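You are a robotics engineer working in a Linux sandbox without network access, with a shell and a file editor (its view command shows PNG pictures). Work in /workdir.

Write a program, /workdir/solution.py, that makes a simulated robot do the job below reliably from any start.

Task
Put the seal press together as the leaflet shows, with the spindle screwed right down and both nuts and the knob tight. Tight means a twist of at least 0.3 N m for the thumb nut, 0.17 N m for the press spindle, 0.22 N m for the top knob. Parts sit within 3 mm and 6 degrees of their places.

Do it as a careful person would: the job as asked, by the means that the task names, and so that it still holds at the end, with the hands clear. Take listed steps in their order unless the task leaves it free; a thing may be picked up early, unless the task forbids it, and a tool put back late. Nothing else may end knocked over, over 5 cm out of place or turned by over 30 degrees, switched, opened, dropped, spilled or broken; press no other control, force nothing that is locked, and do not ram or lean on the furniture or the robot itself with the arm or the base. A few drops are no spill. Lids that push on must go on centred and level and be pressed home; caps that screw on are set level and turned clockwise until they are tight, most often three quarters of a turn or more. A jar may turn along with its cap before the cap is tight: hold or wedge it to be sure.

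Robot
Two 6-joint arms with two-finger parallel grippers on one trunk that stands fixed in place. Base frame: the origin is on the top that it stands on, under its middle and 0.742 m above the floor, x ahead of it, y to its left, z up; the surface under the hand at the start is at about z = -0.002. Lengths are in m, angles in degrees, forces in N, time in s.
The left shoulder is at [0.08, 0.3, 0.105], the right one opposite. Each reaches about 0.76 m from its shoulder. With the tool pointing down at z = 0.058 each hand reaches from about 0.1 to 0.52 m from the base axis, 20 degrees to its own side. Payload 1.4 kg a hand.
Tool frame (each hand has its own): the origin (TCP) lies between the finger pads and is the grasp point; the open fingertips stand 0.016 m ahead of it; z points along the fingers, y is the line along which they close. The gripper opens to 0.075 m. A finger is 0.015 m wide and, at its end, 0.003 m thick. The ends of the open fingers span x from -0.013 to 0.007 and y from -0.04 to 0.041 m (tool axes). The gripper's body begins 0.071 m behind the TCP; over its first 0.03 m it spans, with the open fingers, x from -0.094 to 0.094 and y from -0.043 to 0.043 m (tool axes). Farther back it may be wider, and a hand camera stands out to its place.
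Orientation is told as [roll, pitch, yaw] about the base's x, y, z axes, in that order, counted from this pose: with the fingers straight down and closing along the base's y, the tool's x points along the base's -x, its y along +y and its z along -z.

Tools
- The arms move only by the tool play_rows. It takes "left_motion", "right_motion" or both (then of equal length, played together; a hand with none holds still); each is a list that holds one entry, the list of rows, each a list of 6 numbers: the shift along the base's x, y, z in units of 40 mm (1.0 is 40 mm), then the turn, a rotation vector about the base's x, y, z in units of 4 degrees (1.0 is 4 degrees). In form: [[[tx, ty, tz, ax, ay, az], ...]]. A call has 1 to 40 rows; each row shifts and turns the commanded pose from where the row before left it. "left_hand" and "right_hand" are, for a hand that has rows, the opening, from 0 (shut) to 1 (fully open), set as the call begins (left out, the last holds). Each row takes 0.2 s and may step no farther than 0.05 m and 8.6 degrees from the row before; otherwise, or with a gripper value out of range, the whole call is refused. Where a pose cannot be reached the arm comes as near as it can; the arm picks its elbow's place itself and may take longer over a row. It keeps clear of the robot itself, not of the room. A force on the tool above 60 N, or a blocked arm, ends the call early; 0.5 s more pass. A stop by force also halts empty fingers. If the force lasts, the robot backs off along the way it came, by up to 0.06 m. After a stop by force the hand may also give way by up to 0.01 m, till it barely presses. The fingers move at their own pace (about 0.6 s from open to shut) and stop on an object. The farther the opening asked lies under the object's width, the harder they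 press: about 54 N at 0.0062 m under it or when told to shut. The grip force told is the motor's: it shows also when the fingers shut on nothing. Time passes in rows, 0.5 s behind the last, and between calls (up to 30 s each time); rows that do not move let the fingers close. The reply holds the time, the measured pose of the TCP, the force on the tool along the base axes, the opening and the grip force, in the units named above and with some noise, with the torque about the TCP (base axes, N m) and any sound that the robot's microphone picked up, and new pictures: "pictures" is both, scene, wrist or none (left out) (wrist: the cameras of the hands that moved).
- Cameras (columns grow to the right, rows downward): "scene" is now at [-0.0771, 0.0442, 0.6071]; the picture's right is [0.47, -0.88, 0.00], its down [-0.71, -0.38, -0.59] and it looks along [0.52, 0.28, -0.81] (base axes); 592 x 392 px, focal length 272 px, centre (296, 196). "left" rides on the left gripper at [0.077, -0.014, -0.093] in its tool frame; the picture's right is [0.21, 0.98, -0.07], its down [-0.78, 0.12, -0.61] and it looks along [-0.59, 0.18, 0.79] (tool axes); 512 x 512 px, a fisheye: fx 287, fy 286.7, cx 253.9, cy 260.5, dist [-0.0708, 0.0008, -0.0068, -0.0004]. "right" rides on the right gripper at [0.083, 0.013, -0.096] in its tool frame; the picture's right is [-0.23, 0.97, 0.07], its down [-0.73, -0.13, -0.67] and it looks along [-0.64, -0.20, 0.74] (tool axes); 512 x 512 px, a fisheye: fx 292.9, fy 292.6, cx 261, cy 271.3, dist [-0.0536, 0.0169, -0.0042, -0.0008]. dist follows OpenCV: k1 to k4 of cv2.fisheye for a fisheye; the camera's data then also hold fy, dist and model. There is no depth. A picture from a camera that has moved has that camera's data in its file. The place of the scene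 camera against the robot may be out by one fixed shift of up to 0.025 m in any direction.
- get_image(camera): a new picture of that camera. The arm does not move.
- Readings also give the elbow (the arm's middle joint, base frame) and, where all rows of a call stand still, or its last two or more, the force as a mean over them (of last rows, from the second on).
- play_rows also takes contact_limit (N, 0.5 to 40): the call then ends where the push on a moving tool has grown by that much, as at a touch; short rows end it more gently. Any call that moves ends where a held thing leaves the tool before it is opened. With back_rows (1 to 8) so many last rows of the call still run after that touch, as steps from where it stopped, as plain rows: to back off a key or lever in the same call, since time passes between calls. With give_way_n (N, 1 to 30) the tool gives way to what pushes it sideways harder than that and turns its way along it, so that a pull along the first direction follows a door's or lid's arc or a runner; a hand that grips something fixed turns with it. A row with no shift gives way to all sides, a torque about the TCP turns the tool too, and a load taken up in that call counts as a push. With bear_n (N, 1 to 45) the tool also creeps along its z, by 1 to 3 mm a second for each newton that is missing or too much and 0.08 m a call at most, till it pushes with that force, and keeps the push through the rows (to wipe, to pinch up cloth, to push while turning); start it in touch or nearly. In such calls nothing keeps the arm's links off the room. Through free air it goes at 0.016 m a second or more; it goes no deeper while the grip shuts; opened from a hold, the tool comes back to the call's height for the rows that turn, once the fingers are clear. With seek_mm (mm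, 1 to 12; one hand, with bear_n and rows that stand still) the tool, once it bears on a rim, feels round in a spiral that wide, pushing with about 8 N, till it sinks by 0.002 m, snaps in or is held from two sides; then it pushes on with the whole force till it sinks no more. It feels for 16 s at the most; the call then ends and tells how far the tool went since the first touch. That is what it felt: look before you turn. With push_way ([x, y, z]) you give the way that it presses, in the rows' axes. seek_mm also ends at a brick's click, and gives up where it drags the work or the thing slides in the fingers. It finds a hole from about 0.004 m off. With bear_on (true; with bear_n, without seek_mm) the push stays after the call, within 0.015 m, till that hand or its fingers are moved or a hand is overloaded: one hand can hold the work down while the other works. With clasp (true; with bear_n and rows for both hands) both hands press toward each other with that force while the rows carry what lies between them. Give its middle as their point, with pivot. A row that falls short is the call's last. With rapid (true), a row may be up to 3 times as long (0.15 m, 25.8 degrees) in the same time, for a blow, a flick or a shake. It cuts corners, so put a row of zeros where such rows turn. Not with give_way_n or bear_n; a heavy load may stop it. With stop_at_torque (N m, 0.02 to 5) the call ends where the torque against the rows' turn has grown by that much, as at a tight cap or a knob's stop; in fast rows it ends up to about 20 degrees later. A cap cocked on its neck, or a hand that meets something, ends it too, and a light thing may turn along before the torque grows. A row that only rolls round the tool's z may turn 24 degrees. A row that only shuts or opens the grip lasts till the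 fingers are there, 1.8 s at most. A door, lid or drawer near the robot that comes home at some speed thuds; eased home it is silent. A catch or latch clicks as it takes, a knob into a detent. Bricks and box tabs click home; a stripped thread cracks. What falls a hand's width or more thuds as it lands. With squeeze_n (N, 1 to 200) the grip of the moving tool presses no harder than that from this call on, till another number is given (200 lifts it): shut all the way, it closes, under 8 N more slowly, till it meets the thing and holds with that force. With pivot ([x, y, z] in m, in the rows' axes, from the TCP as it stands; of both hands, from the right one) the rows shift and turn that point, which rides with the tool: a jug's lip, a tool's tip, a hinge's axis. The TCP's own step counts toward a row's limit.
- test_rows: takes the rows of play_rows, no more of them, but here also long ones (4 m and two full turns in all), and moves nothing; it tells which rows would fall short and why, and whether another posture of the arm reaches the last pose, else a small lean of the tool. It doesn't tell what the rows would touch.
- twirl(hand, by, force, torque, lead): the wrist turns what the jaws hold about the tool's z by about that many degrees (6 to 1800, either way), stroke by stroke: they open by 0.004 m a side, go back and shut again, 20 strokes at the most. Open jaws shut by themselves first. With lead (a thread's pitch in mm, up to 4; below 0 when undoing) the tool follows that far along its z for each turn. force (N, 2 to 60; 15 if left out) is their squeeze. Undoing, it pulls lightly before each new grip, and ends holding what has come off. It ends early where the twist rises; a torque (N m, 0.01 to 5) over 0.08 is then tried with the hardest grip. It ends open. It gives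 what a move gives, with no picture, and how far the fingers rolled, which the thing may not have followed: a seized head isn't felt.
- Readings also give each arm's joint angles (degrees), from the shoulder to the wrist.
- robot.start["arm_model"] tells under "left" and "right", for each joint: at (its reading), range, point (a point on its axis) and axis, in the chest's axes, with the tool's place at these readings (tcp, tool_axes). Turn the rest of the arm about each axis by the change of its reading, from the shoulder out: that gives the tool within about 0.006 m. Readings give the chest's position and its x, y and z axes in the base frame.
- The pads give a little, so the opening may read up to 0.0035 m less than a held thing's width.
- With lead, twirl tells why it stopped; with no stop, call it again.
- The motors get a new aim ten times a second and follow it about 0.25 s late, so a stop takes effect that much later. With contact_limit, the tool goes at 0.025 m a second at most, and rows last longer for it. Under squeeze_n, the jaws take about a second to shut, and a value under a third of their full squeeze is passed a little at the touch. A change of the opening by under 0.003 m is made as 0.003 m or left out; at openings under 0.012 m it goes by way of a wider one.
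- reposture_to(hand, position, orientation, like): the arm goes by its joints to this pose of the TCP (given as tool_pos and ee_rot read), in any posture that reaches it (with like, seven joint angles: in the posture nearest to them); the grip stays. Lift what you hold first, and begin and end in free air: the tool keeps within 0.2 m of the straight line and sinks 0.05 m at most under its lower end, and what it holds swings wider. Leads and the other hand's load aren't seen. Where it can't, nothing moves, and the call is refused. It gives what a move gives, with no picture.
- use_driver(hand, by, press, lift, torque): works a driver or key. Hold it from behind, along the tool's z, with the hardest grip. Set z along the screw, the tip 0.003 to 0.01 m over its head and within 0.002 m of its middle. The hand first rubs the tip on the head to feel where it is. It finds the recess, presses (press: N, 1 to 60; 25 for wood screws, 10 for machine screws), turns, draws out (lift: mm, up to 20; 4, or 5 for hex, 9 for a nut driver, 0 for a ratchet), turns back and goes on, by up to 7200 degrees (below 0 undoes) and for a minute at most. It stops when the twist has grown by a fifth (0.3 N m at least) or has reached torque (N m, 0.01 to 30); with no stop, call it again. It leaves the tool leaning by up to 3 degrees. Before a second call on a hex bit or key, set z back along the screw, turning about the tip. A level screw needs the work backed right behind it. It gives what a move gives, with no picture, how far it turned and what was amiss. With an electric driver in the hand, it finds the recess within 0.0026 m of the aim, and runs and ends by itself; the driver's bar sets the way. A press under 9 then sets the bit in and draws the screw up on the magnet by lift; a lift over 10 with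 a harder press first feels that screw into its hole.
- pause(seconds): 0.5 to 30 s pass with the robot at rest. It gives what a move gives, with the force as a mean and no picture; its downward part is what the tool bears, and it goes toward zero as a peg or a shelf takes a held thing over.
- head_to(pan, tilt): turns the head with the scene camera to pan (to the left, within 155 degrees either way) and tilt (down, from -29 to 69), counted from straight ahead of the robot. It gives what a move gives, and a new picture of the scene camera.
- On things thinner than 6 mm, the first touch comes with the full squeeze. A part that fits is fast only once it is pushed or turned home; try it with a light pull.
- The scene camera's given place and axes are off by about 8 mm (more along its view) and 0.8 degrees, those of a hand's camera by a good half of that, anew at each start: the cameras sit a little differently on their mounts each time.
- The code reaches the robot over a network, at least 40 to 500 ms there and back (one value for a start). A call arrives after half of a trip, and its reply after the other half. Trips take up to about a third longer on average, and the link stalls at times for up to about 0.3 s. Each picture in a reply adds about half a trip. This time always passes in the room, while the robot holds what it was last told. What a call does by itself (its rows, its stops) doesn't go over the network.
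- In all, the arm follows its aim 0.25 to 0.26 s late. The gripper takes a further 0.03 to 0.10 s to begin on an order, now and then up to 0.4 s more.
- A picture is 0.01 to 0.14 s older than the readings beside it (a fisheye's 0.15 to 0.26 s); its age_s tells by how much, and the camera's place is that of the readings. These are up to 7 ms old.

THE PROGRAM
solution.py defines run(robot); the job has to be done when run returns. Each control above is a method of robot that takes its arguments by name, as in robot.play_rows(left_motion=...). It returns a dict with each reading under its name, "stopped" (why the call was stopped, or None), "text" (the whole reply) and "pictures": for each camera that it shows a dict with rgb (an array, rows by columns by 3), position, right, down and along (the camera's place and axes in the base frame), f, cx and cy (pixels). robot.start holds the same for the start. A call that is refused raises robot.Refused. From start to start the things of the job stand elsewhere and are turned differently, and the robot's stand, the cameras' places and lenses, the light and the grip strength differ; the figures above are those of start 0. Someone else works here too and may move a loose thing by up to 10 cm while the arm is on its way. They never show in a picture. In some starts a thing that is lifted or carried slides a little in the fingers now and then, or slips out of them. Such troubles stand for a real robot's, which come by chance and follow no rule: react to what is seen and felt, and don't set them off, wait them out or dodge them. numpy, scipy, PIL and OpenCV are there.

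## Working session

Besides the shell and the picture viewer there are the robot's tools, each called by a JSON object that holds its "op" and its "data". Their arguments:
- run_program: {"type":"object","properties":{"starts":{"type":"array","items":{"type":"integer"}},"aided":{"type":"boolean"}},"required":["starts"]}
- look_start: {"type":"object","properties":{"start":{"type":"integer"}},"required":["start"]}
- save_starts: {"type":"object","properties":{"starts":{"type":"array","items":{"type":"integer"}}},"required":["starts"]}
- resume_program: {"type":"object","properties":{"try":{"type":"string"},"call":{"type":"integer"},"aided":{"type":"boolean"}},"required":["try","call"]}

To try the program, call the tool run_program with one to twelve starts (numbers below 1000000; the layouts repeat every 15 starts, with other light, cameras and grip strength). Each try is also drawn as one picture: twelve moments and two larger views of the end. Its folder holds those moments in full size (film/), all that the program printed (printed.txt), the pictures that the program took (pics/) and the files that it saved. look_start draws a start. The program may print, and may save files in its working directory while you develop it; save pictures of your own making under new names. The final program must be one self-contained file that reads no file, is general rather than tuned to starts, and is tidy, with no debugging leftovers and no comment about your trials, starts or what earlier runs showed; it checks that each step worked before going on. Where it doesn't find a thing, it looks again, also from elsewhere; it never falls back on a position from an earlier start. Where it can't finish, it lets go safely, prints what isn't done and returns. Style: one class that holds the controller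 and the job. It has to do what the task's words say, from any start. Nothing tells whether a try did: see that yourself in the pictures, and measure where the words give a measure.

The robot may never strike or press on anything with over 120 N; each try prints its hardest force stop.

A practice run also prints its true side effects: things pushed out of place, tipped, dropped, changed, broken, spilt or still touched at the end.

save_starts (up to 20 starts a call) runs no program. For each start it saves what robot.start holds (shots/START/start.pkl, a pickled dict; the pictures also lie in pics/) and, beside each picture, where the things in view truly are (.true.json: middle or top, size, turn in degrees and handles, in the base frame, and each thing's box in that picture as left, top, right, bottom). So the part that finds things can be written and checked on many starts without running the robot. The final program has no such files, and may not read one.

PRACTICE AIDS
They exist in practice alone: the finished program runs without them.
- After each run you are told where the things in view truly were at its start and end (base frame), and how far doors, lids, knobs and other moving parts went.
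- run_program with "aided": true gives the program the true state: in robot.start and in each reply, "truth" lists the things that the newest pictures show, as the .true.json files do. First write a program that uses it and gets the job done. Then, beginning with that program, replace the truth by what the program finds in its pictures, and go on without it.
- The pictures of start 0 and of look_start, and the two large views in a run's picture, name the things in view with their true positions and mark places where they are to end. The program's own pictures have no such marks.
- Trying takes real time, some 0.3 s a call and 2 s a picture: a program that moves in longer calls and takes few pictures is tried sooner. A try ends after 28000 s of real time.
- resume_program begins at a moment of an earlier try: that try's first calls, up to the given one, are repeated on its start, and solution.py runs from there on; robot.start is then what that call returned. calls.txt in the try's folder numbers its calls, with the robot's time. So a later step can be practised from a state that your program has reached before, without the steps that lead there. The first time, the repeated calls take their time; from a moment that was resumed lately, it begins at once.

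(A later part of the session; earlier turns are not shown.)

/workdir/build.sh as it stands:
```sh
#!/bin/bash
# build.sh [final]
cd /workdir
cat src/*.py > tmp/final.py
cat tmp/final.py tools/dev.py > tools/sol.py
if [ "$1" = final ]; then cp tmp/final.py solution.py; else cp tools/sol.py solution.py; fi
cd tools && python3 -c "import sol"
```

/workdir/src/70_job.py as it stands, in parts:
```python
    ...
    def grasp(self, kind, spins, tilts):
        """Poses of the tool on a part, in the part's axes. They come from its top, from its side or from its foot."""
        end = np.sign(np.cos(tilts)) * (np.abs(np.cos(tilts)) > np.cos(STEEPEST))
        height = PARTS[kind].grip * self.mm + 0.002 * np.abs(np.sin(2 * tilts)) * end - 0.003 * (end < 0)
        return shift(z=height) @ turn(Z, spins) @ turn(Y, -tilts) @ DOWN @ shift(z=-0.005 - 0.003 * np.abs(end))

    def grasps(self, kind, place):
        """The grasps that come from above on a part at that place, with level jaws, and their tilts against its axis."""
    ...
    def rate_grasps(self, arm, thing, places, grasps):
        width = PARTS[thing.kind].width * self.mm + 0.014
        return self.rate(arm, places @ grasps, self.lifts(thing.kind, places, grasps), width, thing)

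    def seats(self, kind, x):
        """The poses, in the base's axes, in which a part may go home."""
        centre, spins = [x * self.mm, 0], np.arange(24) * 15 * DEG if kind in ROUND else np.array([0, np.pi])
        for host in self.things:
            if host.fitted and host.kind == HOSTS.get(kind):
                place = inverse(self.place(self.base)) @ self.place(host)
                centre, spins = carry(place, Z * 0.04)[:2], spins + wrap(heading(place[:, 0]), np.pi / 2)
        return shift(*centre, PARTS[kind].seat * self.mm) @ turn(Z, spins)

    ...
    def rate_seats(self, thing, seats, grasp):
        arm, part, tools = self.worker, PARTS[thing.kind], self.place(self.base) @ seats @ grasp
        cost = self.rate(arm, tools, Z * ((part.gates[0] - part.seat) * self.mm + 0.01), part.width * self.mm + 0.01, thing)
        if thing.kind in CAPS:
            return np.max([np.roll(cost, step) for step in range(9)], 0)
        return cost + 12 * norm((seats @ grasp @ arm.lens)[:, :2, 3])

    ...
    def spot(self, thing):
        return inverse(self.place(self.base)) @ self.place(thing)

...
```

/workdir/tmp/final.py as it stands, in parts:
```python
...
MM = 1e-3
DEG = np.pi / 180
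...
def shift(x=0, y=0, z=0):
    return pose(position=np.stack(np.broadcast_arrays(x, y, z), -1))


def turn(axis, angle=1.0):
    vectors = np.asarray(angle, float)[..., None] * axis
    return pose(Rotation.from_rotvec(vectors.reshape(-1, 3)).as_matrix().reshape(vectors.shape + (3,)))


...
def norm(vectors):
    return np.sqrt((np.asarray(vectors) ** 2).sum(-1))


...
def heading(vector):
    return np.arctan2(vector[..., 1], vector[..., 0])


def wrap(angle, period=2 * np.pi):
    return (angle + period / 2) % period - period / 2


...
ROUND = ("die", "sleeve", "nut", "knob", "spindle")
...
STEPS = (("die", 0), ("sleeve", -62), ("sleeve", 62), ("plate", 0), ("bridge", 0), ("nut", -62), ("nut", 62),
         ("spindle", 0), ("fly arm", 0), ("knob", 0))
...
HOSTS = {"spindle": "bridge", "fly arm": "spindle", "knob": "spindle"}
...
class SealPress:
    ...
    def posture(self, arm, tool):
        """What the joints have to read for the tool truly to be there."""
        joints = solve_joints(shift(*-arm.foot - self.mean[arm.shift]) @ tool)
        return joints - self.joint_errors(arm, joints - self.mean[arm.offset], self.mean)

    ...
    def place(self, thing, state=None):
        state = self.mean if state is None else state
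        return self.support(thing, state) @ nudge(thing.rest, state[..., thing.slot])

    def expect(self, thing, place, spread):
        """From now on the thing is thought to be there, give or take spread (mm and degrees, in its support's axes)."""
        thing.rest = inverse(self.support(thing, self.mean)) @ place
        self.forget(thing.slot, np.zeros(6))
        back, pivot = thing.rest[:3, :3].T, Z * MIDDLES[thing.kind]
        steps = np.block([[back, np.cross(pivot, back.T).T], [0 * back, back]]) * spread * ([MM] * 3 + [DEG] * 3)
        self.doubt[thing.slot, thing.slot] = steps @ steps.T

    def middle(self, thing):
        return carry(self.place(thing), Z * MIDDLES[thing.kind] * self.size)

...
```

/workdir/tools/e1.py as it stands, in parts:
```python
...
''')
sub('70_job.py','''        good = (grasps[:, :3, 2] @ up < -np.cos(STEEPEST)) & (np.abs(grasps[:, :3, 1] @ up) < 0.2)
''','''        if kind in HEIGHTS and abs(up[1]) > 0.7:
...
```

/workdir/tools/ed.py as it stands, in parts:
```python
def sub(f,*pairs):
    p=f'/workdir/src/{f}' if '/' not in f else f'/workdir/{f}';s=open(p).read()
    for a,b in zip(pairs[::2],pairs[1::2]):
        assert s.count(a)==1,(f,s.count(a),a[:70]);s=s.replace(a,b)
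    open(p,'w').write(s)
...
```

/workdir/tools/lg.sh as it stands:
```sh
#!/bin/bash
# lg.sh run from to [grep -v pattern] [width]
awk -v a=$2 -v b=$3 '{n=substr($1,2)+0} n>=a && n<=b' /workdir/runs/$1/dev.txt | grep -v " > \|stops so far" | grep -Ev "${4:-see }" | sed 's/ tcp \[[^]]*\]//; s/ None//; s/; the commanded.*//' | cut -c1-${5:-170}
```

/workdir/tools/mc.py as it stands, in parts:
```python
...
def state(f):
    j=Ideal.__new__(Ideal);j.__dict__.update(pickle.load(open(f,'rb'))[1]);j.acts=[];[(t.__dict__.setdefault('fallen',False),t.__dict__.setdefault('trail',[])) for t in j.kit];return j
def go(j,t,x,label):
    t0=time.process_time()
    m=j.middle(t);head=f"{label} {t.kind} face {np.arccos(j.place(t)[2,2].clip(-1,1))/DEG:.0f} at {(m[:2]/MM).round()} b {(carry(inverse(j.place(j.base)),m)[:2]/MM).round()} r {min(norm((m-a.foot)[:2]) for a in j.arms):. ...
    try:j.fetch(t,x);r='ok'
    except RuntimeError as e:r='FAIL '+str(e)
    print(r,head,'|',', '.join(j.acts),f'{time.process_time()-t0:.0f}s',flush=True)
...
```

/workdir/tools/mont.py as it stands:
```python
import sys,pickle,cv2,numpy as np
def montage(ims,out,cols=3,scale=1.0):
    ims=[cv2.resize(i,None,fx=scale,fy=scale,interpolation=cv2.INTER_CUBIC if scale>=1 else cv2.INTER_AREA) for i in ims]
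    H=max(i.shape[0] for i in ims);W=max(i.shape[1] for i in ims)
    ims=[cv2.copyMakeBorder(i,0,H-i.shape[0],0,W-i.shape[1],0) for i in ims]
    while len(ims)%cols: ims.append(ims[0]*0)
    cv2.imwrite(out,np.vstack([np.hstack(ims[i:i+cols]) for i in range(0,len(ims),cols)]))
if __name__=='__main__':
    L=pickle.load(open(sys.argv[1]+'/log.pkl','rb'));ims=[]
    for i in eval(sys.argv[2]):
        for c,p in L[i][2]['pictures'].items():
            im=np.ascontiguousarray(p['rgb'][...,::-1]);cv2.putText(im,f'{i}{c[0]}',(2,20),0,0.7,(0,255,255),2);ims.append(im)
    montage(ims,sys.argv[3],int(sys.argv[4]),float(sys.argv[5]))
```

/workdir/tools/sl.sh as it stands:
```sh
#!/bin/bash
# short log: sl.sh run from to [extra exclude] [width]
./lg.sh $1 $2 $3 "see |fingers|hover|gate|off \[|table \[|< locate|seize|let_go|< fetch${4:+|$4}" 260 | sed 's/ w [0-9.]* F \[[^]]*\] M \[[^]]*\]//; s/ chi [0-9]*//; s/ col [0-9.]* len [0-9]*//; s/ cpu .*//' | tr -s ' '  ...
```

{"op": "run_program", "data": {"starts": [51,52]}}

```text
start 51: the program ran to its end; ended at 1182 s after 610 calls; force stops 0; side effects: none; picture: runs/026_start51/film.png
truly, at the start (base frame, m): counter die middle [0.391, 0.502, 0.002], turned -108.0 degrees; spring sleeve middle [0.128, 0.117, 0.009], turned 46.0 degrees; spring sleeve middle [0.246, -0.142, 0.009], turned 171.0 degrees; die plate middle [0.119, 0.528, 0.009], turned 140.0 degrees; press bridge middle [0.198, 0.405, 0.004], turned 167.0 degrees; fly arm middle [0.37, 0.152, 0.006], turned 125.0 degrees; thumb nut middle [0.132, -0.017, 0.001], turned -54.0 degrees; thumb nut middle [0.246, 0.011, 0.001], turned 98.0 degrees; press spindle middle [0.325, -0.035, 0.03], turned -30.0 degrees; top knob middle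 [0.396, 0.306, 0.006], turned 93.0 degrees; leaflet middle [0.599, 0.12, 0.135], turned -88.0 degrees; spindle block middle [0.325, -0.035, 0.01], turned -55.0 degrees
truly, at the end (base frame, m): counter die middle [0.262, 0.192, 0.017], turned -152.0 degrees; spring sleeve middle [0.263, 0.252, 0.03], turned -32.0 degrees; die plate middle [0.263, 0.192, 0.049], turned -91.0 degrees; press bridge middle [0.263, 0.193, 0.084], turned 90.0 degrees; fly arm middle [0.262, 0.192, 0.127], turned 88.0 degrees; thumb nut middle [0.263, 0.251, 0.098], turned 102.0 degrees; thumb nut middle [0.262, 0.133, 0.098], turned -162.0 degrees; press spindle middle [0.263, 0.193, 0.099], turned 178.0 degrees; top knob middle [0.263, 0.193, 0.137], turned -172.0 degrees; spindle block middle [0.327, -0.037, 0.01], turned -54.0 degrees
Trouble: the sleeve is not where it was.
The seal press is put together.

start 52: the program ran to its end; ended at 1609 s after 944 calls; force stops 0; side effects: none; picture: runs/026_start52/film.png
truly, at the start (base frame, m): counter die middle [0.469, -0.339, 0.007], turned -168.0 degrees; spring sleeve middle [0.114, -0.125, 0.015], turned 160.0 degrees; spring sleeve middle [0.714, -0.287, 0.015], turned -159.0 degrees; die plate middle [0.148, 0.004, 0.015], turned -56.0 degrees; press bridge middle [0.224, 0.128, 0.009], turned -61.0 degrees; fly arm middle [0.27, -0.292, 0.011], turned -52.0 degrees; thumb nut middle [0.295, -0.194, 0.006], turned -138.0 degrees; thumb nut middle [0.449, -0.117, 0.006], turned 138.0 degrees; press spindle middle [0.536, -0.175, 0.014], turned -16.0 degrees; top knob middle [0.324, -0.031, 0.012], turned 123.0 degrees; spindle block middle [0.505, -0.255, 0.016], turned -47.0 degrees; leaflet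 middle [0.62, 0.058, 0.126], turned -46.0 degrees
truly, at the end (base frame, m): counter die middle [0.339, -0.14, 0.023], turned -20.0 degrees; spring sleeve middle [0.386, -0.182, 0.038], turned 131.0 degrees; spring sleeve middle [0.292, -0.098, 0.038], turned -76.0 degrees; die plate middle [0.338, -0.14, 0.058], turned 138.0 degrees; press bridge middle [0.339, -0.141, 0.095], turned 137.0 degrees; fly arm middle [0.339, -0.141, 0.141], turned 134.0 degrees; thumb nut middle [0.292, -0.098, 0.11], turned -105.0 degrees; thumb nut middle [0.385, -0.183, 0.11], turned -117.0 degrees; press spindle middle [0.339, -0.141, 0.111], turned -47.0 degrees; top knob middle [0.339, -0.141, 0.152], turned 122.0 degrees; spindle block middle [0.504, -0.255, 0.016], turned -47.0 degrees
Trouble: the die is not where it was.
The seal press is put together.
```

```bash
cd /workdir && ./build.sh
```

```text
(no output)
```

{"op": "run_program", "data": {"starts": [53,54,55,56,57,58,59,60,61,62,63,65], "aided": true}}

```text
start 53: the program ran to its end; ended at 1399 s after 740 calls; force stops 0; side effects: none; picture: runs/027_start53/film.png
truly, at the start (base frame, m): counter die middle [0.62, -0.306, -0.001], turned 92.0 degrees; spring sleeve middle [0.172, -0.124, 0.007], turned -172.0 degrees; spring sleeve middle [0.237, 0.183, 0.007], turned -78.0 degrees; die plate middle [0.255, 0.071, 0.007], turned 94.0 degrees; press bridge middle [0.412, -0.039, 0.001], turned 21.0 degrees; fly arm middle [0.64, -0.176, 0.003], turned 127.0 degrees; thumb nut middle [0.36, -0.267, -0.002], turned 170.0 degrees; thumb nut middle [0.333, -0.333, -0.002], turned 118.0 degrees; press spindle middle [0.487, -0.093, 0.027], turned 66.0 degrees; top knob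 middle [0.252, -0.24, 0.004], turned 144.0 degrees; spindle block middle [0.487, -0.093, 0.007], turned -25.0 degrees; leaflet middle [0.581, 0.097, 0.123], turned -42.0 degrees
truly, at the end (base frame, m): counter die middle [0.314, -0.12, 0.014], turned 127.0 degrees; spring sleeve middle [0.356, -0.161, 0.027], turned 127.0 degrees; spring sleeve middle [0.275, -0.081, 0.027], turned -107.0 degrees; die plate middle [0.315, -0.121, 0.045], turned -45.0 degrees; press bridge middle [0.316, -0.12, 0.079], turned -44.0 degrees; fly arm middle [0.315, -0.12, 0.121], turned 158.0 degrees; thumb nut middle [0.356, -0.161, 0.093], turned 146.0 degrees; thumb nut middle [0.274, -0.08, 0.093], turned -23.0 degrees; press spindle middle [0.316, -0.12, 0.093], turned 157.0 degrees; top knob middle [0.316, -0.12, 0.131], turned 89.0 degrees
Trouble: the right arm stopped in row 8 (right hand): the held thing left the tool; the commanded pose is now the measured one.
Trouble: the right arm stopped in row 4 (right hand): the held thing left the tool; the commanded pose is now the measured one.
Trouble: the right arm stopped in row 8 (right hand): the held thing left the tool; the commanded pose is now the measured one.
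The seal press is put together.

start 54: the program ran to its end; ended at 1488 s after 683 calls; force stops 0; side effects: none; picture: runs/027_start54/film.png
truly, at the start (base frame, m): counter die middle [0.137, 0.217, 0.001], turned -115.0 degrees; spring sleeve middle [0.322, 0.116, 0.009], turned -2.0 degrees; spring sleeve middle [0.178, -0.019, 0.009], turned 123.0 degrees; die plate middle [0.363, 0.521, 0.009], turned -5.0 degrees; press bridge middle [0.672, 0.302, 0.003], turned 101.0 degrees; fly arm middle [0.181, 0.356, 0.006], turned -49.0 degrees; thumb nut middle [0.297, 0.418, 0.0], turned 141.0 degrees; thumb nut middle [0.128, 0.07, 0.0], turned -145.0 degrees; press spindle middle [0.395, 0.113, 0.008], turned 157.0 degrees; top knob middle [0.439, 0.325, 0.006], turned 68.0 degrees; leaflet middle [0.537, 0.022, 0.115], turned -137.0 degrees; spindle block middle [0.209, 0.074, 0.01], turned -145.0 degrees
truly, at the end (base frame, m): counter die middle [0.333, 0.231, 0.017], turned -143.0 degrees; spring sleeve middle [0.286, 0.188, 0.032], turned 7.0 degrees; die plate middle [0.332, 0.231, 0.052], turned 44.0 degrees; press bridge middle [0.333, 0.231, 0.088], turned -137.0 degrees; fly arm middle [0.333, 0.231, 0.135], turned -125.0 degrees; thumb nut middle [0.286, 0.188, 0.104], turned 20.0 degrees; thumb nut middle [0.378, 0.274, 0.104], turned -127.0 degrees; press spindle middle [0.333, 0.231, 0.105], turned -32.0 degrees; top knob middle [0.333, 0.231, 0.145], turned -118.0 degrees; spindle block middle [0.209, 0.074, 0.01], turned -145.0 degrees
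The seal press is put together.

start 55: the program ran to its end; ended at 1154 s after 638 calls; force stops 0; side effects: none; picture: runs/027_start55/film.png
truly, at the start (base frame, m): counter die middle [0.096, 0.003, 0.005], turned -123.0 degrees; spring sleeve middle [0.167, 0.353, 0.013], turned -7.0 degrees; spring sleeve middle [0.654, 0.269, 0.013], turned 40.0 degrees; die plate middle [0.517, 0.397, 0.013], turned 158.0 degrees; press bridge middle [0.4, 0.494, 0.007], turned -173.0 degrees; fly arm middle [0.205, -0.097, 0.009], turned 61.0 degrees; thumb nut middle [0.17, 0.127, 0.004], turned 145.0 degrees; thumb nut middle [0.091, 0.115, 0.004], turned -99.0 degrees; press spindle middle [0.316, 0.027, 0.034], turned -170.0 degrees; top knob middle [0.255, 0.252, 0.01], turned 85.0 degrees; spindle block middle [0.316, 0.027, 0.013], turned -156.0 degrees; leaflet middle [0.596, 0.014, 0.139], turned -135.0 degrees
truly, at the end (base frame, m): counter die middle [0.317, 0.211, 0.021], turned -103.0 degrees; spring sleeve middle [0.273, 0.167, 0.035], turned -115.0 degrees; die plate middle [0.317, 0.21, 0.055], turned -134.0 degrees; press bridge middle [0.317, 0.21, 0.091], turned -135.0 degrees; fly arm middle [0.316, 0.21, 0.136], turned -149.0 degrees; thumb nut middle [0.273, 0.167, 0.106], turned -87.0 degrees; thumb nut middle [0.361, 0.254, 0.106], turned 65.0 degrees; press spindle middle [0.317, 0.21, 0.106], turned 32.0 degrees; top knob middle [0.317, 0.21, 0.147], turned -145.0 degrees; spindle block middle [0.317, 0.026, 0.013], turned -156.0 degrees
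The seal press is put together.

start 56: the program ran to its end; ended at 1610 s after 884 calls; force stops 0; side effects: none; picture: runs/027_start56/film.png
truly, at the start (base frame, m): counter die middle [0.524, -0.326, 0.009], turned 15.0 degrees; spring sleeve middle [0.133, -0.016, 0.017], turned 29.0 degrees; spring sleeve middle [0.669, -0.254, 0.017], turned 30.0 degrees; die plate middle [0.308, 0.097, 0.017], turned 152.0 degrees; press bridge middle [0.115, -0.135, 0.011], turned 148.0 degrees; fly arm middle [0.468, -0.057, 0.014], turned 168.0 degrees; thumb nut middle [0.192, 0.053, 0.008], turned 45.0 degrees; thumb nut middle [0.571, -0.267, 0.008], turned -21.0 degrees; press spindle middle [0.596, -0.141, 0.016], turned 15.0 degrees; top knob middle [0.246, 0.244, 0.014], turned -96.0 degrees; spindle block middle [0.494, -0.224, 0.018], turned -17.0 degrees; leaflet middle [0.553, 0.114, 0.134], turned -42.0 degrees
truly, at the end (base frame, m): counter die middle [0.337, -0.134, 0.026], turned 48.0 degrees; spring sleeve middle [0.387, -0.176, 0.04], turned -29.0 degrees; spring sleeve middle [0.289, -0.091, 0.04], turned 75.0 degrees; die plate middle [0.338, -0.133, 0.061], turned -41.0 degrees; press bridge middle [0.337, -0.133, 0.099], turned -41.0 degrees; fly arm middle [0.337, -0.133, 0.146], turned 136.0 degrees; thumb nut middle [0.387, -0.175, 0.114], turned -5.0 degrees; thumb nut middle [0.289, -0.091, 0.114], turned 12.0 degrees; press spindle middle [0.337, -0.133, 0.115], turned 46.0 degrees; top knob middle [0.337, -0.133, 0.157], turned -34.0 degrees; spindle block middle [0.494, -0.224, 0.018], turned -17.0 degrees
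Trouble: the spindle does not go on.
The seal press is put together.

start 57: the program ran to its end; ended at 3324 s after 2107 calls; force stops 0; side effects: none; picture: runs/027_start57/film.png
truly, at the start (base frame, m): counter die middle [0.521, -0.504, 0.005], turned 30.0 degrees; spring sleeve middle [0.174, 0.084, 0.013], turned -28.0 degrees; die plate middle [0.448, -0.115, 0.013], turned -54.0 degrees; press bridge middle [0.165, -0.096, 0.007], turned -152.0 degrees; fly arm middle [0.738, -0.32, 0.01], turned -104.0 degrees; thumb nut middle [0.258, -0.364, 0.004], turned 70.0 degrees; thumb nut middle [0.07, 0.048, 0.004], turned -2.0 degrees; press spindle middle [0.51, -0.4, 0.011], turned -83.0 degrees; top knob middle [0.256, 0.004, 0.01], turned 149.0 degrees; spindle block middle [0.533, -0.35, 0.014], turned -73.0 degrees; leaflet middle [0.587, -0.007, 0.133], turned -54.0 degrees
truly, at the end (base frame, m): counter die middle [0.355, -0.209, 0.021], turned 71.0 degrees; spring sleeve middle [0.317, -0.163, 0.035], turned -166.0 degrees; spring sleeve middle [0.394, -0.257, 0.035], turned -100.0 degrees; die plate middle [0.355, -0.211, 0.055], turned -51.0 degrees; press bridge middle [0.355, -0.21, 0.09], turned 129.0 degrees; fly arm middle [-0.007, 0.143, 0.01], turned 143.0 degrees; thumb nut middle [0.394, -0.257, 0.105], turned -64.0 degrees; thumb nut middle [0.316, -0.163, 0.105], turned 175.0 degrees; press spindle middle [0.355, -0.21, 0.105], turned 103.0 degrees; top knob middle [0.256, 0.004, 0.01], turned 149.0 degrees; spindle block middle [0.532, -0.35, 0.014], turned -73.0 degrees
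Trouble: the fly arm can't be taken.
Trouble: the fly arm can't be taken.
Trouble: the fly arm can't be taken.
Trouble: the fly arm can't be taken.
Trouble: the fly arm can't be taken.
Trouble: the fly arm can't be taken.
Trouble: the fly arm can't be taken.
Trouble: the fly arm can't be taken.
Trouble: the right arm met something.
Trouble: the right arm met something.
Trouble: the right arm met something.
Trouble: the right arm met something.
Trouble: no clear way for the arm.
Trouble: there is no place to look from.
Stopped: the fly arm could not be fitted. Not fitted: fly arm, knob

start 58: the program ran to its end; ended at 1197 s after 655 calls; force stops 0; side effects: none; picture: runs/027_start58/film.png
truly, at the start (base frame, m): counter die middle [0.11, 0.085, 0.006], turned -139.0 degrees; spring sleeve middle [0.07, -0.089, 0.014], turned 166.0 degrees; spring sleeve middle [0.486, -0.433, 0.014], turned 65.0 degrees; die plate middle [0.497, -0.27, 0.014], turned -88.0 degrees; press bridge middle [0.316, 0.217, 0.008], turned -145.0 degrees; fly arm middle [0.421, -0.078, 0.011], turned 57.0 degrees; thumb nut middle [0.262, -0.279, 0.005], turned -168.0 degrees; thumb nut middle [0.33, -0.388, 0.005], turned -103.0 degrees; press spindle middle [0.411, -0.215, 0.013], turned 3.0 degrees; top knob middle [0.204, -0.08, 0.011], turned -142.0 degrees; spindle block middle [0.348, -0.308, 0.015], turned 36.0 degrees; leaflet middle [0.654, -0.142, 0.133], turned -85.0 degrees
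truly, at the end (base frame, m): counter die middle [0.297, -0.118, 0.022], turned 170.0 degrees; spring sleeve middle [0.304, -0.179, 0.036], turned 127.0 degrees; spring sleeve middle [0.292, -0.055, 0.036], turned 126.0 degrees; die plate middle [0.297, -0.118, 0.056], turned -85.0 degrees; press bridge middle [0.297, -0.118, 0.092], turned -85.0 degrees; fly arm middle [0.297, -0.117, 0.138], turned 50.0 degrees; thumb nut middle [0.303, -0.179, 0.107], turned -34.0 degrees; thumb nut middle [0.292, -0.056, 0.107], turned 82.0 degrees; press spindle middle [0.297, -0.118, 0.108], turned 141.0 degrees; top knob middle [0.297, -0.118, 0.148], turned 31.0 degrees; spindle block middle [0.348, -0.308, 0.015], turned 36.0 degrees
The seal press is put together.

start 59: the program ran to its end; ended at 1251 s after 631 calls; force stops 0; side effects: none; picture: runs/027_start59/film.png
truly, at the start (base frame, m): counter die middle [0.171, 0.14, 0.003], turned -99.0 degrees; spring sleeve middle [0.386, -0.004, 0.011], turned 90.0 degrees; spring sleeve middle [0.069, -0.088, 0.011], turned -91.0 degrees; die plate middle [0.555, 0.245, 0.011], turned -116.0 degrees; press bridge middle [0.404, 0.475, 0.005], turned 44.0 degrees; fly arm middle [0.221, -0.136, 0.007], turned -145.0 degrees; thumb nut middle [0.475, 0.094, 0.002], turned -92.0 degrees; thumb nut middle [0.07, 0.127, 0.002], turned -120.0 degrees; press spindle middle [0.283, 0.034, 0.01], turned -59.0 degrees; top knob middle [0.412, 0.295, 0.008], turned -52.0 degrees; leaflet middle [0.543, -0.081, 0.134], turned -139.0 degrees; spindle block middle [0.185, 0.001, 0.011], turned -92.0 degrees
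truly, at the end (base frame, m): counter die middle [0.311, 0.152, 0.019], turned -54.0 degrees; spring sleeve middle [0.265, 0.111, 0.033], turned 88.0 degrees; die plate middle [0.311, 0.151, 0.053], turned 42.0 degrees; press bridge middle [0.311, 0.151, 0.089], turned 41.0 degrees; fly arm middle [0.311, 0.152, 0.134], turned 46.0 degrees; thumb nut middle [0.264, 0.111, 0.104], turned 109.0 degrees; thumb nut middle [0.358, 0.193, 0.104], turned 144.0 degrees; press spindle middle [0.311, 0.151, 0.105], turned -134.0 degrees; top knob middle [0.311, 0.151, 0.145], turned 138.0 degrees; spindle block middle [0.185, 0.001, 0.011], turned -92.0 degrees
The seal press is put together.

start 60: the program ran to its end; ended at 5110 s after 2777 calls; force stops 0; side effects: none; picture: runs/027_start60/film.png
truly, at the start (base frame, m): counter die middle [0.233, 0.085, 0.006], turned -48.0 degrees; spring sleeve middle [0.654, 0.193, 0.014], turned -17.0 degrees; spring sleeve middle [0.098, -0.004, 0.014], turned 104.0 degrees; die plate middle [0.244, 0.224, 0.014], turned 58.0 degrees; press bridge middle [0.612, 0.515, 0.008], turned 173.0 degrees; fly arm middle [0.314, -0.038, 0.01], turned -122.0 degrees; thumb nut middle [0.473, 0.364, 0.005], turned 141.0 degrees; thumb nut middle [0.06, 0.137, 0.005], turned 29.0 degrees; press spindle middle [0.186, 0.02, 0.034], turned -139.0 degrees; top knob middle [0.415, 0.289, 0.011], turned 62.0 degrees; spindle block middle [0.186, 0.02, 0.014], turned -150.0 degrees; leaflet middle [0.685, 0.015, 0.139], turned -132.0 degrees
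truly, at the end (base frame, m): spring sleeve middle [0.33, 0.125, 0.034], turned -63.0 degrees; die plate middle [0.371, 0.165, 0.052], turned 44.0 degrees; press bridge middle [0.371, 0.165, 0.086], turned -136.0 degrees; fly arm middle [0.475, 0.503, 0.01], turned 17.0 degrees; thumb nut middle [0.33, 0.126, 0.1], turned -144.0 degrees; thumb nut middle [0.412, 0.206, 0.1], turned 124.0 degrees; press spindle middle [0.371, 0.165, 0.1], turned -104.0 degrees; top knob middle [0.415, 0.289, 0.011], turned 62.0 degrees; spindle block middle [0.185, 0.018, 0.014], turned -150.0 degrees
Trouble: the die is not where it was.
Trouble: the fly arm can't be taken.
Trouble: the fly arm can't be taken.
Trouble: the fly arm can't be taken.
Trouble: the fly arm can't be taken.
Trouble: the fly arm can't be taken.
Trouble: the fly arm can't be taken.
Trouble: the fly arm can't be taken.
Trouble: the fly arm can't be taken.
Trouble: the fly arm can't be taken.
Trouble: the fly arm can't be taken.
Trouble: the fly arm can't be taken.
Trouble: the fly arm can't be taken.
Trouble: the fly arm can't be taken.
Trouble: the fly arm can't be taken.
Stopped: the fly arm could not be fitted. Not fitted: fly arm, knob

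start 61: the program ran to its end; ended at 1327 s after 746 calls; force stops 0; side effects: none; picture: runs/027_start61/film.png
truly, at the start (base frame, m): counter die middle [0.079, 0.157, 0.009], turned 40.0 degrees; spring sleeve middle [0.565, -0.179, 0.017], turned 21.0 degrees; spring sleeve middle [0.189, -0.006, 0.017], turned 43.0 degrees; die plate middle [0.686, -0.294, 0.017], turned 41.0 degrees; press bridge middle [0.246, 0.065, 0.011], turned -41.0 degrees; fly arm middle [0.318, -0.29, 0.013], turned -78.0 degrees; thumb nut middle [0.469, -0.275, 0.008], turned -36.0 degrees; thumb nut middle [0.516, -0.345, 0.008], turned -39.0 degrees; press spindle middle [0.519, -0.103, 0.016], turned -153.0 degrees; top knob middle [0.198, -0.162, 0.014], turned -78.0 degrees; spindle block middle [0.556, -0.268, 0.018], turned -26.0 degrees; leaflet middle [0.59, 0.079, 0.141], turned -45.0 degrees
truly, at the end (base frame, m): counter die middle [0.386, -0.163, 0.026], turned -15.0 degrees; spring sleeve middle [0.434, -0.208, 0.041], turned 25.0 degrees; spring sleeve middle [0.338, -0.12, 0.041], turned 101.0 degrees; die plate middle [0.387, -0.164, 0.062], turned -43.0 degrees; press bridge middle [0.386, -0.164, 0.1], turned 136.0 degrees; fly arm middle [0.386, -0.164, 0.149], turned -6.0 degrees; thumb nut middle [0.434, -0.209, 0.116], turned -82.0 degrees; thumb nut middle [0.338, -0.119, 0.116], turned -29.0 degrees; press spindle middle [0.386, -0.164, 0.117], turned 84.0 degrees; top knob middle [0.386, -0.164, 0.16], turned -153.0 degrees; spindle block middle [0.556, -0.268, 0.018], turned -26.0 degrees
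Trouble: the sleeve is not where it was.
Trouble: the fingers met something at the plate.
The seal press is put together.

start 62: the program ran to its end; ended at 1946 s after 946 calls; force stops 1, the hardest at 60 N; side effects: none; picture: runs/027_start62/film.png
truly, at the start (base frame, m): counter die middle [0.285, -0.45, 0.0], turned -60.0 degrees; spring sleeve middle [0.129, 0.124, 0.008], turned 12.0 degrees; spring sleeve middle [0.202, -0.15, 0.008], turned 24.0 degrees; die plate middle [0.205, 0.199, 0.008], turned -66.0 degrees; press bridge middle [0.407, 0.152, 0.002], turned 68.0 degrees; fly arm middle [0.435, -0.304, 0.004], turned -74.0 degrees; thumb nut middle [0.182, -0.206, -0.001], turned -84.0 degrees; thumb nut middle [0.217, -0.393, -0.001], turned -99.0 degrees; press spindle middle [0.275, -0.291, 0.006], turned 162.0 degrees; top knob middle [0.329, -0.026, 0.005], turned 150.0 degrees; spindle block middle [0.322, -0.36, 0.008], turned -39.0 degrees; leaflet middle [0.59, -0.272, 0.126], turned -86.0 degrees
truly, at the end (base frame, m): counter die middle [0.281, -0.162, 0.016], turned -11.0 degrees; spring sleeve middle [0.28, -0.103, 0.029], turned -10.0 degrees; spring sleeve middle [0.281, -0.224, 0.029], turned 17.0 degrees; die plate middle [0.281, -0.163, 0.049], turned -90.0 degrees; press bridge middle [0.281, -0.162, 0.084], turned 90.0 degrees; fly arm middle [0.281, -0.162, 0.128], turned -69.0 degrees; thumb nut middle [0.281, -0.223, 0.098], turned 57.0 degrees; thumb nut middle [0.281, -0.102, 0.098], turned -119.0 degrees; press spindle middle [0.281, -0.162, 0.099], turned -68.0 degrees; top knob middle [0.281, -0.162, 0.138], turned 74.0 degrees; spindle block middle [0.322, -0.36, 0.008],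 turned -39.0 degrees; leaflet middle [0.59, -0.272, 0.126], turned -86.0 degrees
Trouble: the sleeve is not where it was.
Trouble: the right arm stopped in row 6 (right hand): the held thing left the tool; the commanded pose is now the measured one.
Trouble: the nut does not catch its thread.
Trouble: the right arm stopped in row 5 (right hand): the held thing left the tool; the commanded pose is now the measured one.
Trouble: the right arm stopped in row 5 (right hand): the force on the tool passed its limit at 60 N (the readings are from after the stop); the commanded pose is now the measured one.
The seal press is put together.

start 63: the program ran to its end; ended at 1301 s after 666 calls; force stops 0; side effects: none; picture: runs/027_start63/film.png
truly, at the start (base frame, m): counter die middle [0.211, -0.237, 0.007], turned -135.0 degrees; spring sleeve middle [0.346, -0.497, 0.015], turned 87.0 degrees; spring sleeve middle [0.163, 0.009, 0.015], turned -61.0 degrees; die plate middle [0.43, -0.106, 0.015], turned -154.0 degrees; press bridge middle [0.222, 0.254, 0.009], turned -57.0 degrees; fly arm middle [0.49, -0.261, 0.011], turned -96.0 degrees; thumb nut middle [0.314, 0.162, 0.006], turned -79.0 degrees; thumb nut middle [0.191, -0.397, 0.006], turned -86.0 degrees; press spindle middle [0.326, -0.385, 0.013], turned 143.0 degrees; top knob middle [0.086, 0.015, 0.012], turned 138.0 degrees; spindle block middle [0.37, -0.282, 0.015], turned -81.0 degrees; leaflet middle [0.622, -0.007, 0.122], turned -84.0 degrees
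truly, at the end (base frame, m): counter die middle [0.309, -0.097, 0.023], turned -103.0 degrees; spring sleeve middle [0.303, -0.034, 0.038], turned 173.0 degrees; spring sleeve middle [0.316, -0.162, 0.038], turned 167.0 degrees; die plate middle [0.31, -0.098, 0.058], turned -84.0 degrees; press bridge middle [0.31, -0.097, 0.096], turned -85.0 degrees; fly arm middle [0.31, -0.096, 0.143], turned -116.0 degrees; thumb nut middle [0.316, -0.161, 0.111], turned 95.0 degrees; thumb nut middle [0.304, -0.033, 0.111], turned 164.0 degrees; press spindle middle [0.31, -0.097, 0.112], turned 155.0 degrees; top knob middle [0.31, -0.097, 0.153], turned -145.0 degrees; spindle block middle [0.37, -0.282, 0.015], turned -81.0 degrees
The seal press is put together.

start 65: the program ran to its end; ended at 1292 s after 644 calls; force stops 0; side effects: none; picture: runs/027_start65/film.png
truly, at the start (base frame, m): counter die middle [0.387, -0.062, 0.003], turned 96.0 degrees; spring sleeve middle [0.611, -0.351, 0.011], turned 87.0 degrees; spring sleeve middle [0.348, 0.103, 0.011], turned 4.0 degrees; die plate middle [0.212, -0.172, 0.011], turned -55.0 degrees; press bridge middle [0.235, 0.207, 0.005], turned 44.0 degrees; fly arm middle [0.516, -0.134, 0.008], turned -43.0 degrees; thumb nut middle [0.408, -0.155, 0.002], turned -49.0 degrees; thumb nut middle [0.353, -0.292, 0.002], turned -6.0 degrees; press spindle middle [0.446, -0.263, 0.033], turned 62.0 degrees; top knob middle [0.239, 0.016, 0.008], turned 142.0 degrees; spindle block middle [0.446, -0.263, 0.012], turned -39.0 degrees; leaflet middle [0.54, 0.13, 0.121], turned -52.0 degrees
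truly, at the end (base frame, m): counter die middle [0.31, -0.13, 0.019], turned 96.0 degrees; spring sleeve middle [0.273, -0.082, 0.033], turned 155.0 degrees; spring sleeve middle [0.348, -0.179, 0.033], turned -147.0 degrees; die plate middle [0.311, -0.13, 0.053], turned 128.0 degrees; press bridge middle [0.311, -0.131, 0.088], turned 129.0 degrees; fly arm middle [0.311, -0.131, 0.133], turned 122.0 degrees; thumb nut middle [0.349, -0.178, 0.103], turned -74.0 degrees; thumb nut middle [0.272, -0.083, 0.103], turned -15.0 degrees; press spindle middle [0.311, -0.131, 0.104], turned -58.0 degrees; top knob middle [0.311, -0.131, 0.144], turned 86.0 degrees; spindle block middle [0.448, -0.263, 0.012], turned -39.0 degrees
The seal press is put together.
```

```bash
cd /workdir/tools && ls ../runs/027_start57/mark*fly* ../runs/027_start60/mark*fly*; cat > t1.py <<'E'
from mc import *
for run in ('027_start57','027_start60'):
    n0=int(glob.glob(f'../runs/{run}/mark*fly*')[0].split('_')[-2])
    f=[f for f in sorted(glob.glob(f'../runs/{run}/look_*')) if int(f.split('_')[-2])>n0][0]
    j=state(f);t=j.kit[2];arm=j.worker
    print(run,f[-18:],(j.middle(t)/MM).round(),heading(j.spot(j.kit[-1])[:,0])/DEG,(j.spot(j.kit[-1])[:3,3]/MM))
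    seats=j.seats('fly arm',0);seats=np.vstack([seats,seats@turn(Z,np.pi/2)])
    for tilt in (-30,-15,0,15,30):
        g=j.grasp('fly arm',0,tilt*DEG)
        print(tilt,j.rate_seats(t,seats,g),(j.posture(arm,j.place(j.base)@seats@g)[:,[3,5]]/DEG).round().ravel())
    G,T=j.grasps(t.kind,j.place(t));print(j.rate_grasps(arm,t,j.place(t),G).min())
    go(j,t,0,'')
E
python3 t1.py | tr -s ' '| cut -c1-300
```

```text
../runs/027_start57/mark_0522_flyarm.pkl
../runs/027_start60/mark_0536_flyarm.pkl
027_start57 look_0532_look.pkl [ 739. -320. 7.] -26.172367282160643 [-0.26 -0.03 75.86]
-30 [inf inf inf inf] [ 88. -63. 83. 68. 45. -176. 124. 1.]
-15 [inf inf inf inf] [ 84. -72. 81. 76. 63. -176. 103. 1.]
0 [inf inf inf inf] [ 82. -80. 82. 84. 81. -177. 84. 2.]
15 [ inf inf inf 4.04] [ 82. -88. 84. 93. 99. -178. 67. 2.]
30 [ inf inf inf 4.27] [ 85. -97. 90. 103. 117. -179. 49. 2.]
inf
FAIL the fly arm can't be taken fly arm face 1 at [ 739. -320.] b [-326. -225.] r 0.68 | shove [-58. 15.] e-1 tilt 55 flat, drag [ 672. -298.], drag [ 579. -262.], drag [ 539. -268.], drag [ 514. -237.], drag [ 489. -206.], drag [ 503. -169.], drag [ 464. -175.] 20s
027_start60 look_0546_look.pkl [312. -38. 7.] 30.687684067529716 [ 0.43 -0.45 71.25]
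-30 [inf inf inf inf] [ 81. -76. 92. 60. 41. 169. 133. -6.]
-15 [inf inf inf inf] [ 81. -84. 87. 68. 61. 170. 110. -7.]
0 [inf inf inf inf] [ 82. -91. 83. 75. 80. 171. 87. -8.]
15 [ inf inf inf 4.25] [ 86. -99. 82. 82. 100. 172. 67. -8.]
30 [ inf inf inf 4.49] [ 93. -108. 83. 90. 122. 173. 48. -8.]
1.1235288582793648
FAIL the fly arm can't be taken fly arm face 0 at [312. -38.] b [-183. -106.] r 0.36 | drag [273. -48.], drag [234. -58.], drag [195. -67.], drag [167. -95.], drag [ 138. -123.], drag [ 109. -151.], drag [ 137. -180.], drag [ 147. -219.] 34s
```

```bash
cd /workdir/tools && python3 - <<'E'
from ed import *
sub('70_job.py','''        centre, spins = [x * self.mm, 0], np.arange(24) * 15 * DEG if kind in ROUND else np.array([0, np.pi])
''','''        centre, spins = [x * self.mm, 0], np.arange(0, 360, 15 if kind in ROUND else 90 if kind in HOSTS else 180) * DEG
''')
E
cd ..; ./build.sh; cd tools; cat > seatmc.py <<'E'
from mc import *
for f in sorted(glob.glob('../runs/027_start*/mark_*_die.pkl')):
    j=state(f);B=j.place(j.base);d=B[:3,3]-j.worker.foot
    print(f"{norm(d[:2]):.2f}/{wrap(heading(B[:,0])-heading(d),np.pi)/DEG:.0f}",end=' ')
print()
f=glob.glob('../runs/027_start61/mark_*_knob.pkl')[0]
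for r in (.18,.22,.26,.3,.34,.38,.42,.46):
  row=[]
  for rel in (40,65,90):
    bad=[]
    for si,(kind,x) in enumerate(STEPS):
        j=state(f);arm=j.worker;j.mean[j.size_slot]=1.07
        P=shift(*(arm.foot[:2]+r*np.array([np.cos(.3),np.sin(.3)])),j.place(j.base)[2,3])@turn(Z,.3-rel*DEG+np.pi)
        j.backdrop=[]
        j.expect(j.base,P,np.zeros(6))
        kinds=[k for k,_ in STEPS[:si]]
        t=[t for t in j.kit if t.kind==kind][0]
        for o in j.kit[1:]:
            if o.kind not in kinds or o.kind==kind: o.rest=None;o.fitted=False
        for a in (np.arange(0,90,15) if kind=='fly arm' else [0]):
            if kind=='fly arm': j.kit[-1].rest=j.kit[-1].rest@turn(Z,15*DEG)
            ok=[tl for tl in np.arange(0,46,7.5) if min(j.rate_seats(t,j.seats(kind,x),j.grasp(kind,0,s*tl*DEG)).min() for s in (1,-1))<np.inf]
            if len(ok)<2 or (kind=='spindle' and 45 not in ok): bad.append(f"{kind[:3]}{x or a}:{''.join(str(int(o/7.5)) for o in ok)}")
    row.append(' '.join(bad))
  print(r,' | '.join(row))
E
python3 seatmc.py
```

```text
0.31/-80 0.28/58 0.27/64 0.33/-72 0.31/-68 0.30/58 0.29/72 0.34/67 0.35/-66 0.26/58 0.32/56 0.30/-86 
0.18 kno0: | kno0: | kno0:
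0.22  |  | 
0.26  |  | 
0.3  |  | 
0.34  |  | 
0.38  |  | 
0.42  |  | pla0: bri0:
0.46 nut-62:6 kno0:6 |  | pla0: bri0: kno0:6
```

```bash
cd /workdir/tools && python3 t1.py | tr -s ' '| cut -c1-300 | grep face; grep TROUBLE ../runs/027_start{53,56,61,62}/dev.txt | cut -c13-24,31-190 | sed 's/; the comm.*@/ @/'; ./sl.sh 027_start62 250 480 "not found|MARK rec|take part|height_on_seat \[" 125 | head -50
```

```text
ok fly arm face 1 at [ 739. -320.] b [-326. -225.] r 0.68 | shove [-58. 15.] e-1 tilt 55 flat, drag [ 672. -298.], take r 37/38 4s
ok fly arm face 0 at [312. -38.] b [-183. -106.] r 0.36 | take l 8/8 0s
start53/dev.29 565s] !!! TROUBLE the right arm stopped in row 8 (right hand): the held thing left the tool @ step>bring>travel>g
start53/dev.78 1076s] !!! TROUBLE the right arm stopped in row 4 (right hand): the held thing left the tool @ step>fetch>take>mo
start53/dev.08 1138s] !!! TROUBLE the right arm stopped in row 8 (right hand): the held thing left the tool @ step>bring>travel>
start56/dev.18 1060s] !!! TROUBLE the spindle does not go on @ step>set_on>pass_gate
start61/dev.10 167s] !!! TROUBLE the sleeve is not where it was @ step>fetch>take>seize>reach_for
start61/dev.81 269s] !!! TROUBLE the fingers met something at the plate @ step>fetch>take>seize>reach_for
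start62/dev.3 122s] !!! TROUBLE the sleeve is not where it was @ step>fetch>take>seize>reach_for
start62/dev.34 660s] !!! TROUBLE the right arm stopped in row 6 (right hand): the held thing left the tool @ step>bring>travel>g
start62/dev.49 872s] !!! TROUBLE the nut does not catch its thread @ step>set_on>start_thread
start62/dev.76 923s] !!! TROUBLE the right arm stopped in row 5 (right hand): the held thing left the tool @ step>fetch>put_down
start62/dev.10 1382s] !!! TROUBLE the right arm stopped in row 5 (right hand): the force on the tool passed its limit at 60 N (the readings are from after the stop); the co
[258 482s] < take part [-41. 101.3 38.4] tilt [-0.1 0.1] yaw -86.9 [0.183 -0.205 0.036] yaw -85.0 tilt 0
[260 486s] < bring [-60.5 0. 99.6] part [-59.8 -1.8 118.2] tilt [0. -0.2] yaw -89.8 [0.283 -0.221 0.115] yaw -88.0 tilt 1
[274 509s] < is_fast True part [-62.6 0.2 105.8] tilt [0.6 -0.2] yaw 89.6 [0.281 -0.223 0.103] yaw 92.0 tilt 0
[274 509s] < start_thread part [-62.6 0.2 105.8] tilt [0.6 -0.2] yaw 89.6 [0.281 -0.223 0.103] yaw 92.0 tilt 0
[276 512s] < set_on [0.281 -0.223 0.103] yaw 92.0 tilt 0
[278 518s] < height_on_seat 0.0018 [0.281 -0.223 0.103] yaw 92.0 tilt 0
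[310 618s] STOPPED play_rows stopped in row 3 (right hand): the torque grew by the amount asked
[317 628s] < tighten (0.2618,True) [0.281 -0.223 0.098] yaw 56.0 tilt 0
[318 630s] < screw_down [0.281 -0.223 0.098] yaw 56.0 tilt 0
[320 633s] < height_on_seat -0.0021 [0.281 -0.223 0.098] yaw 56.0 tilt 0
[320 633s] === MARK nut
[320 633s] < height_on_seat [0.217 -0.393 -0.001] yaw -99.0 tilt 0
[322 638s] FOUND nut True face 0 sc 0.80 [216. -397. 5.] err [-0.7 -3.9 3.3] true [0.217 -0.393 -0.001] yaw -99.0 tilt 0
[333 657s] < take part [-236.2 66.5 37.5] tilt [0. 0.1] yaw -92.6 [0.219 -0.393 0.035] yaw -99.0 tilt 0
[334 660s] STOPPED play_rows stopped in row 6 (right hand): the held thing left the tool
[334 660s] TEXT ['heard: thud']
[334 660s] !!! TROUBLE the right arm stopped in row 6 (right hand): the held thing left the tool
[340 668s] < height_on_seat
[342 671s] FOUND nut True face 180 sc 0.98 [296. -473. 0.]
[344 678s] FOUND nut True face 0 sc 0.98 [294. -471. 5.]
[346 686s] FOUND nut True face 0 sc 0.91 [293. -473. 5.]
[357 707s] < take part [-313. -12.7 34.6] tilt [-0.1 -0.3] yaw -91.0 [0.298 -0.466 0.034] yaw -164.0 tilt 180
[359 716s] < bring [60.6 0. 99.6] part [67.1 3.6 118.7] tilt [-0.5 -0.6] yaw 45.4 [0.277 -0.097 0.118] yaw -28.0 tilt 179
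[376 743s] < is_fast False part [61.9 -1.9 117.5] tilt [-0.6 -0.5] yaw -135.1 [0.282 -0.102 0.116] yaw 152.0 tilt 178
[393 773s] < is_fast False part [60.3 1.6 116.2] tilt [-0.3 -0.4] yaw -135.1 [0.279 -0.104 0.115] yaw 152.0 tilt 179
[411 804s] < is_fast False part [60.1 -2.6 116.7] tilt [-0.1 0.1] yaw -130.3 [0.282 -0.103 0.115] yaw 157.0 tilt 179
[429 835s] < is_fast False part [63. -0. 115.8] tilt [-0.5 -0.4] yaw -135.1 [0.28 -0.101 0.115] yaw 152.0 tilt 179
[448 867s] < is_fast False part [62.4 2.9 116.8] tilt [0.2 0.2] yaw -129.7 [0.278 -0.102 0.116] yaw 158.0 tilt 179
[449 872s] !!! TROUBLE the nut does not catch its thread @ step>set_on>start_thread
[453 879s] STOPPED play_rows stopped in row 13 (right hand): the held thing left the tool
[459 887s] < height_on_seat
[461 889s] FOUND nut True face 180 sc 0.99 [212. 0. 1.]
[463 896s] FOUND nut True face 180 sc 0.86 [212. -0. 0.]
[463 896s] < staging (right,[2.3 -4.3 -0.5],[173.5 39.3 8.8])
[475 920s] < take part [159.1 80.6 55.5] tilt [2.3 0.2] yaw 94.0 [0.204 -0.007 0.033] yaw -44.0 tilt 177
[476 923s] STOPPED play_rows stopped in row 5 (right hand): the held thing left the tool
[476 923s] !!! TROUBLE the right arm stopped in row 5 (right hand): the held thing left the tool
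```

```bash
cd /workdir/tools && ./lg.sh 027_start62 342 362 "see (base|sleeve|die|knob|plate|bridge|spindle|fly|block)|< |FOUND" 120 | tr -s ' '; python3 show.py 027_start62 "[344,346,357,359]" 1 - 4 0 >/dev/null; sed -n 1,40p show.py | cut -c1-160 | grep -n crop
```

```text
[342 671s] see cand nut face 0 m 8.58 sc 0.98 col 0.83 sh 1.00 len 111 [288. -464. -5.]
[342 671s] see cand nut face 0 m 8.57 sc 0.98 col 0.83 sh 1.00 len 111 [304. -484. -5.]
[342 671s] see cand nut face 90 m -0.00 sc 0.64 col 0.84 sh 1.00 len 110 [302. -461. 9.]
[342 671s] see cand nut face 90 m 0.00 sc 0.75 col 0.83 sh 1.00 len 142 [282. -467. 9.]
[342 671s] see cand nut face 90 m -0.00 sc 0.61 col 0.84 sh 1.00 len 112 [269. -458. 9.]
[342 671s] see cand nut face 90 m -0.00 sc 0.54 col 0.79 sh 1.00 len 140 [275. -438. 9.]
[342 671s] see cand nut face 180 m 9.98 sc 0.98 col 0.76 sh 1.00 len 140 [296. -472. 10.]
[342 671s] see cand nut face 180 m 10.00 sc 0.98 col 0.76 sh 1.00 len 141 [280. -452. 10.]
[344 678s] see cand nut face 0 m 9.30 sc 0.98 col 0.92 sh 1.00 len 145 [292. -472. -5.]
[344 678s] see cand nut face 90 m -0.00 sc 0.59 col 0.91 sh 1.00 len 133 [297. -481. 9.]
[344 678s] see cand nut face 90 m -0.00 sc 0.50 col 0.90 sh 1.00 len 157 [287. -463. 9.]
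[344 678s] see cand nut face 180 m 9.28 sc 0.96 col 0.60 sh 1.00 len 187 [296. -472. 10.]
[346 686s] see cand nut face 0 m 7.09 sc 0.91 col 0.85 sh 1.00 len 138 [292. -472. -5.]
[346 686s] see cand nut face 0 m 7.12 sc 0.91 col 0.85 sh 1.00 len 138 [308. -492. -5.]
[346 686s] see cand nut face 90 m -0.00 sc 0.57 col 0.78 sh 1.00 len 130 [302. -472. 9.]
[346 686s] see cand nut face 180 m 6.04 sc 0.85 col 0.68 sh 1.00 len 178 [292. -472. 10.]
[349 696s] see nut OK sc 0.98 sh 1.00 len 184 d 0.16 chi 2 [0.2 0.9 -2.2 -0.1 0.2 0.]
[351 699s] see nut OK sc 0.95 sh 1.00 len 195 d 0.15 chi 1 [0.3 0.3 -1.4 -0.2 0.1 -0.2]
[357 707s] see nut held OK sc 0.99 sh 0.56 len 125 d 0.13 chi 0 [0.1 -0.3 -0.3 -0.6 0. -0.] err [-4.2 -6.1 1.6] true [
[359 716s] see nut held OK sc 0.78 sh 0.56 len 124 d 0.13 chi 0 [0.3 -0.4 -0.5 -0.5 -0. 0.] err [3. -4.2 0.7] true [0.2
[361 720s] see nut held OK sc 0.91 sh 0.56 len 124 d 0.13 chi 0 [0.3 -0.4 -0.6 -0.4 0. 0.1] err [2. -2.6 0.1] true [0
1:# show.py run "[ids]" [zoom=1] [crop x,y,w,h or -] [cols] [overlay=1]
```

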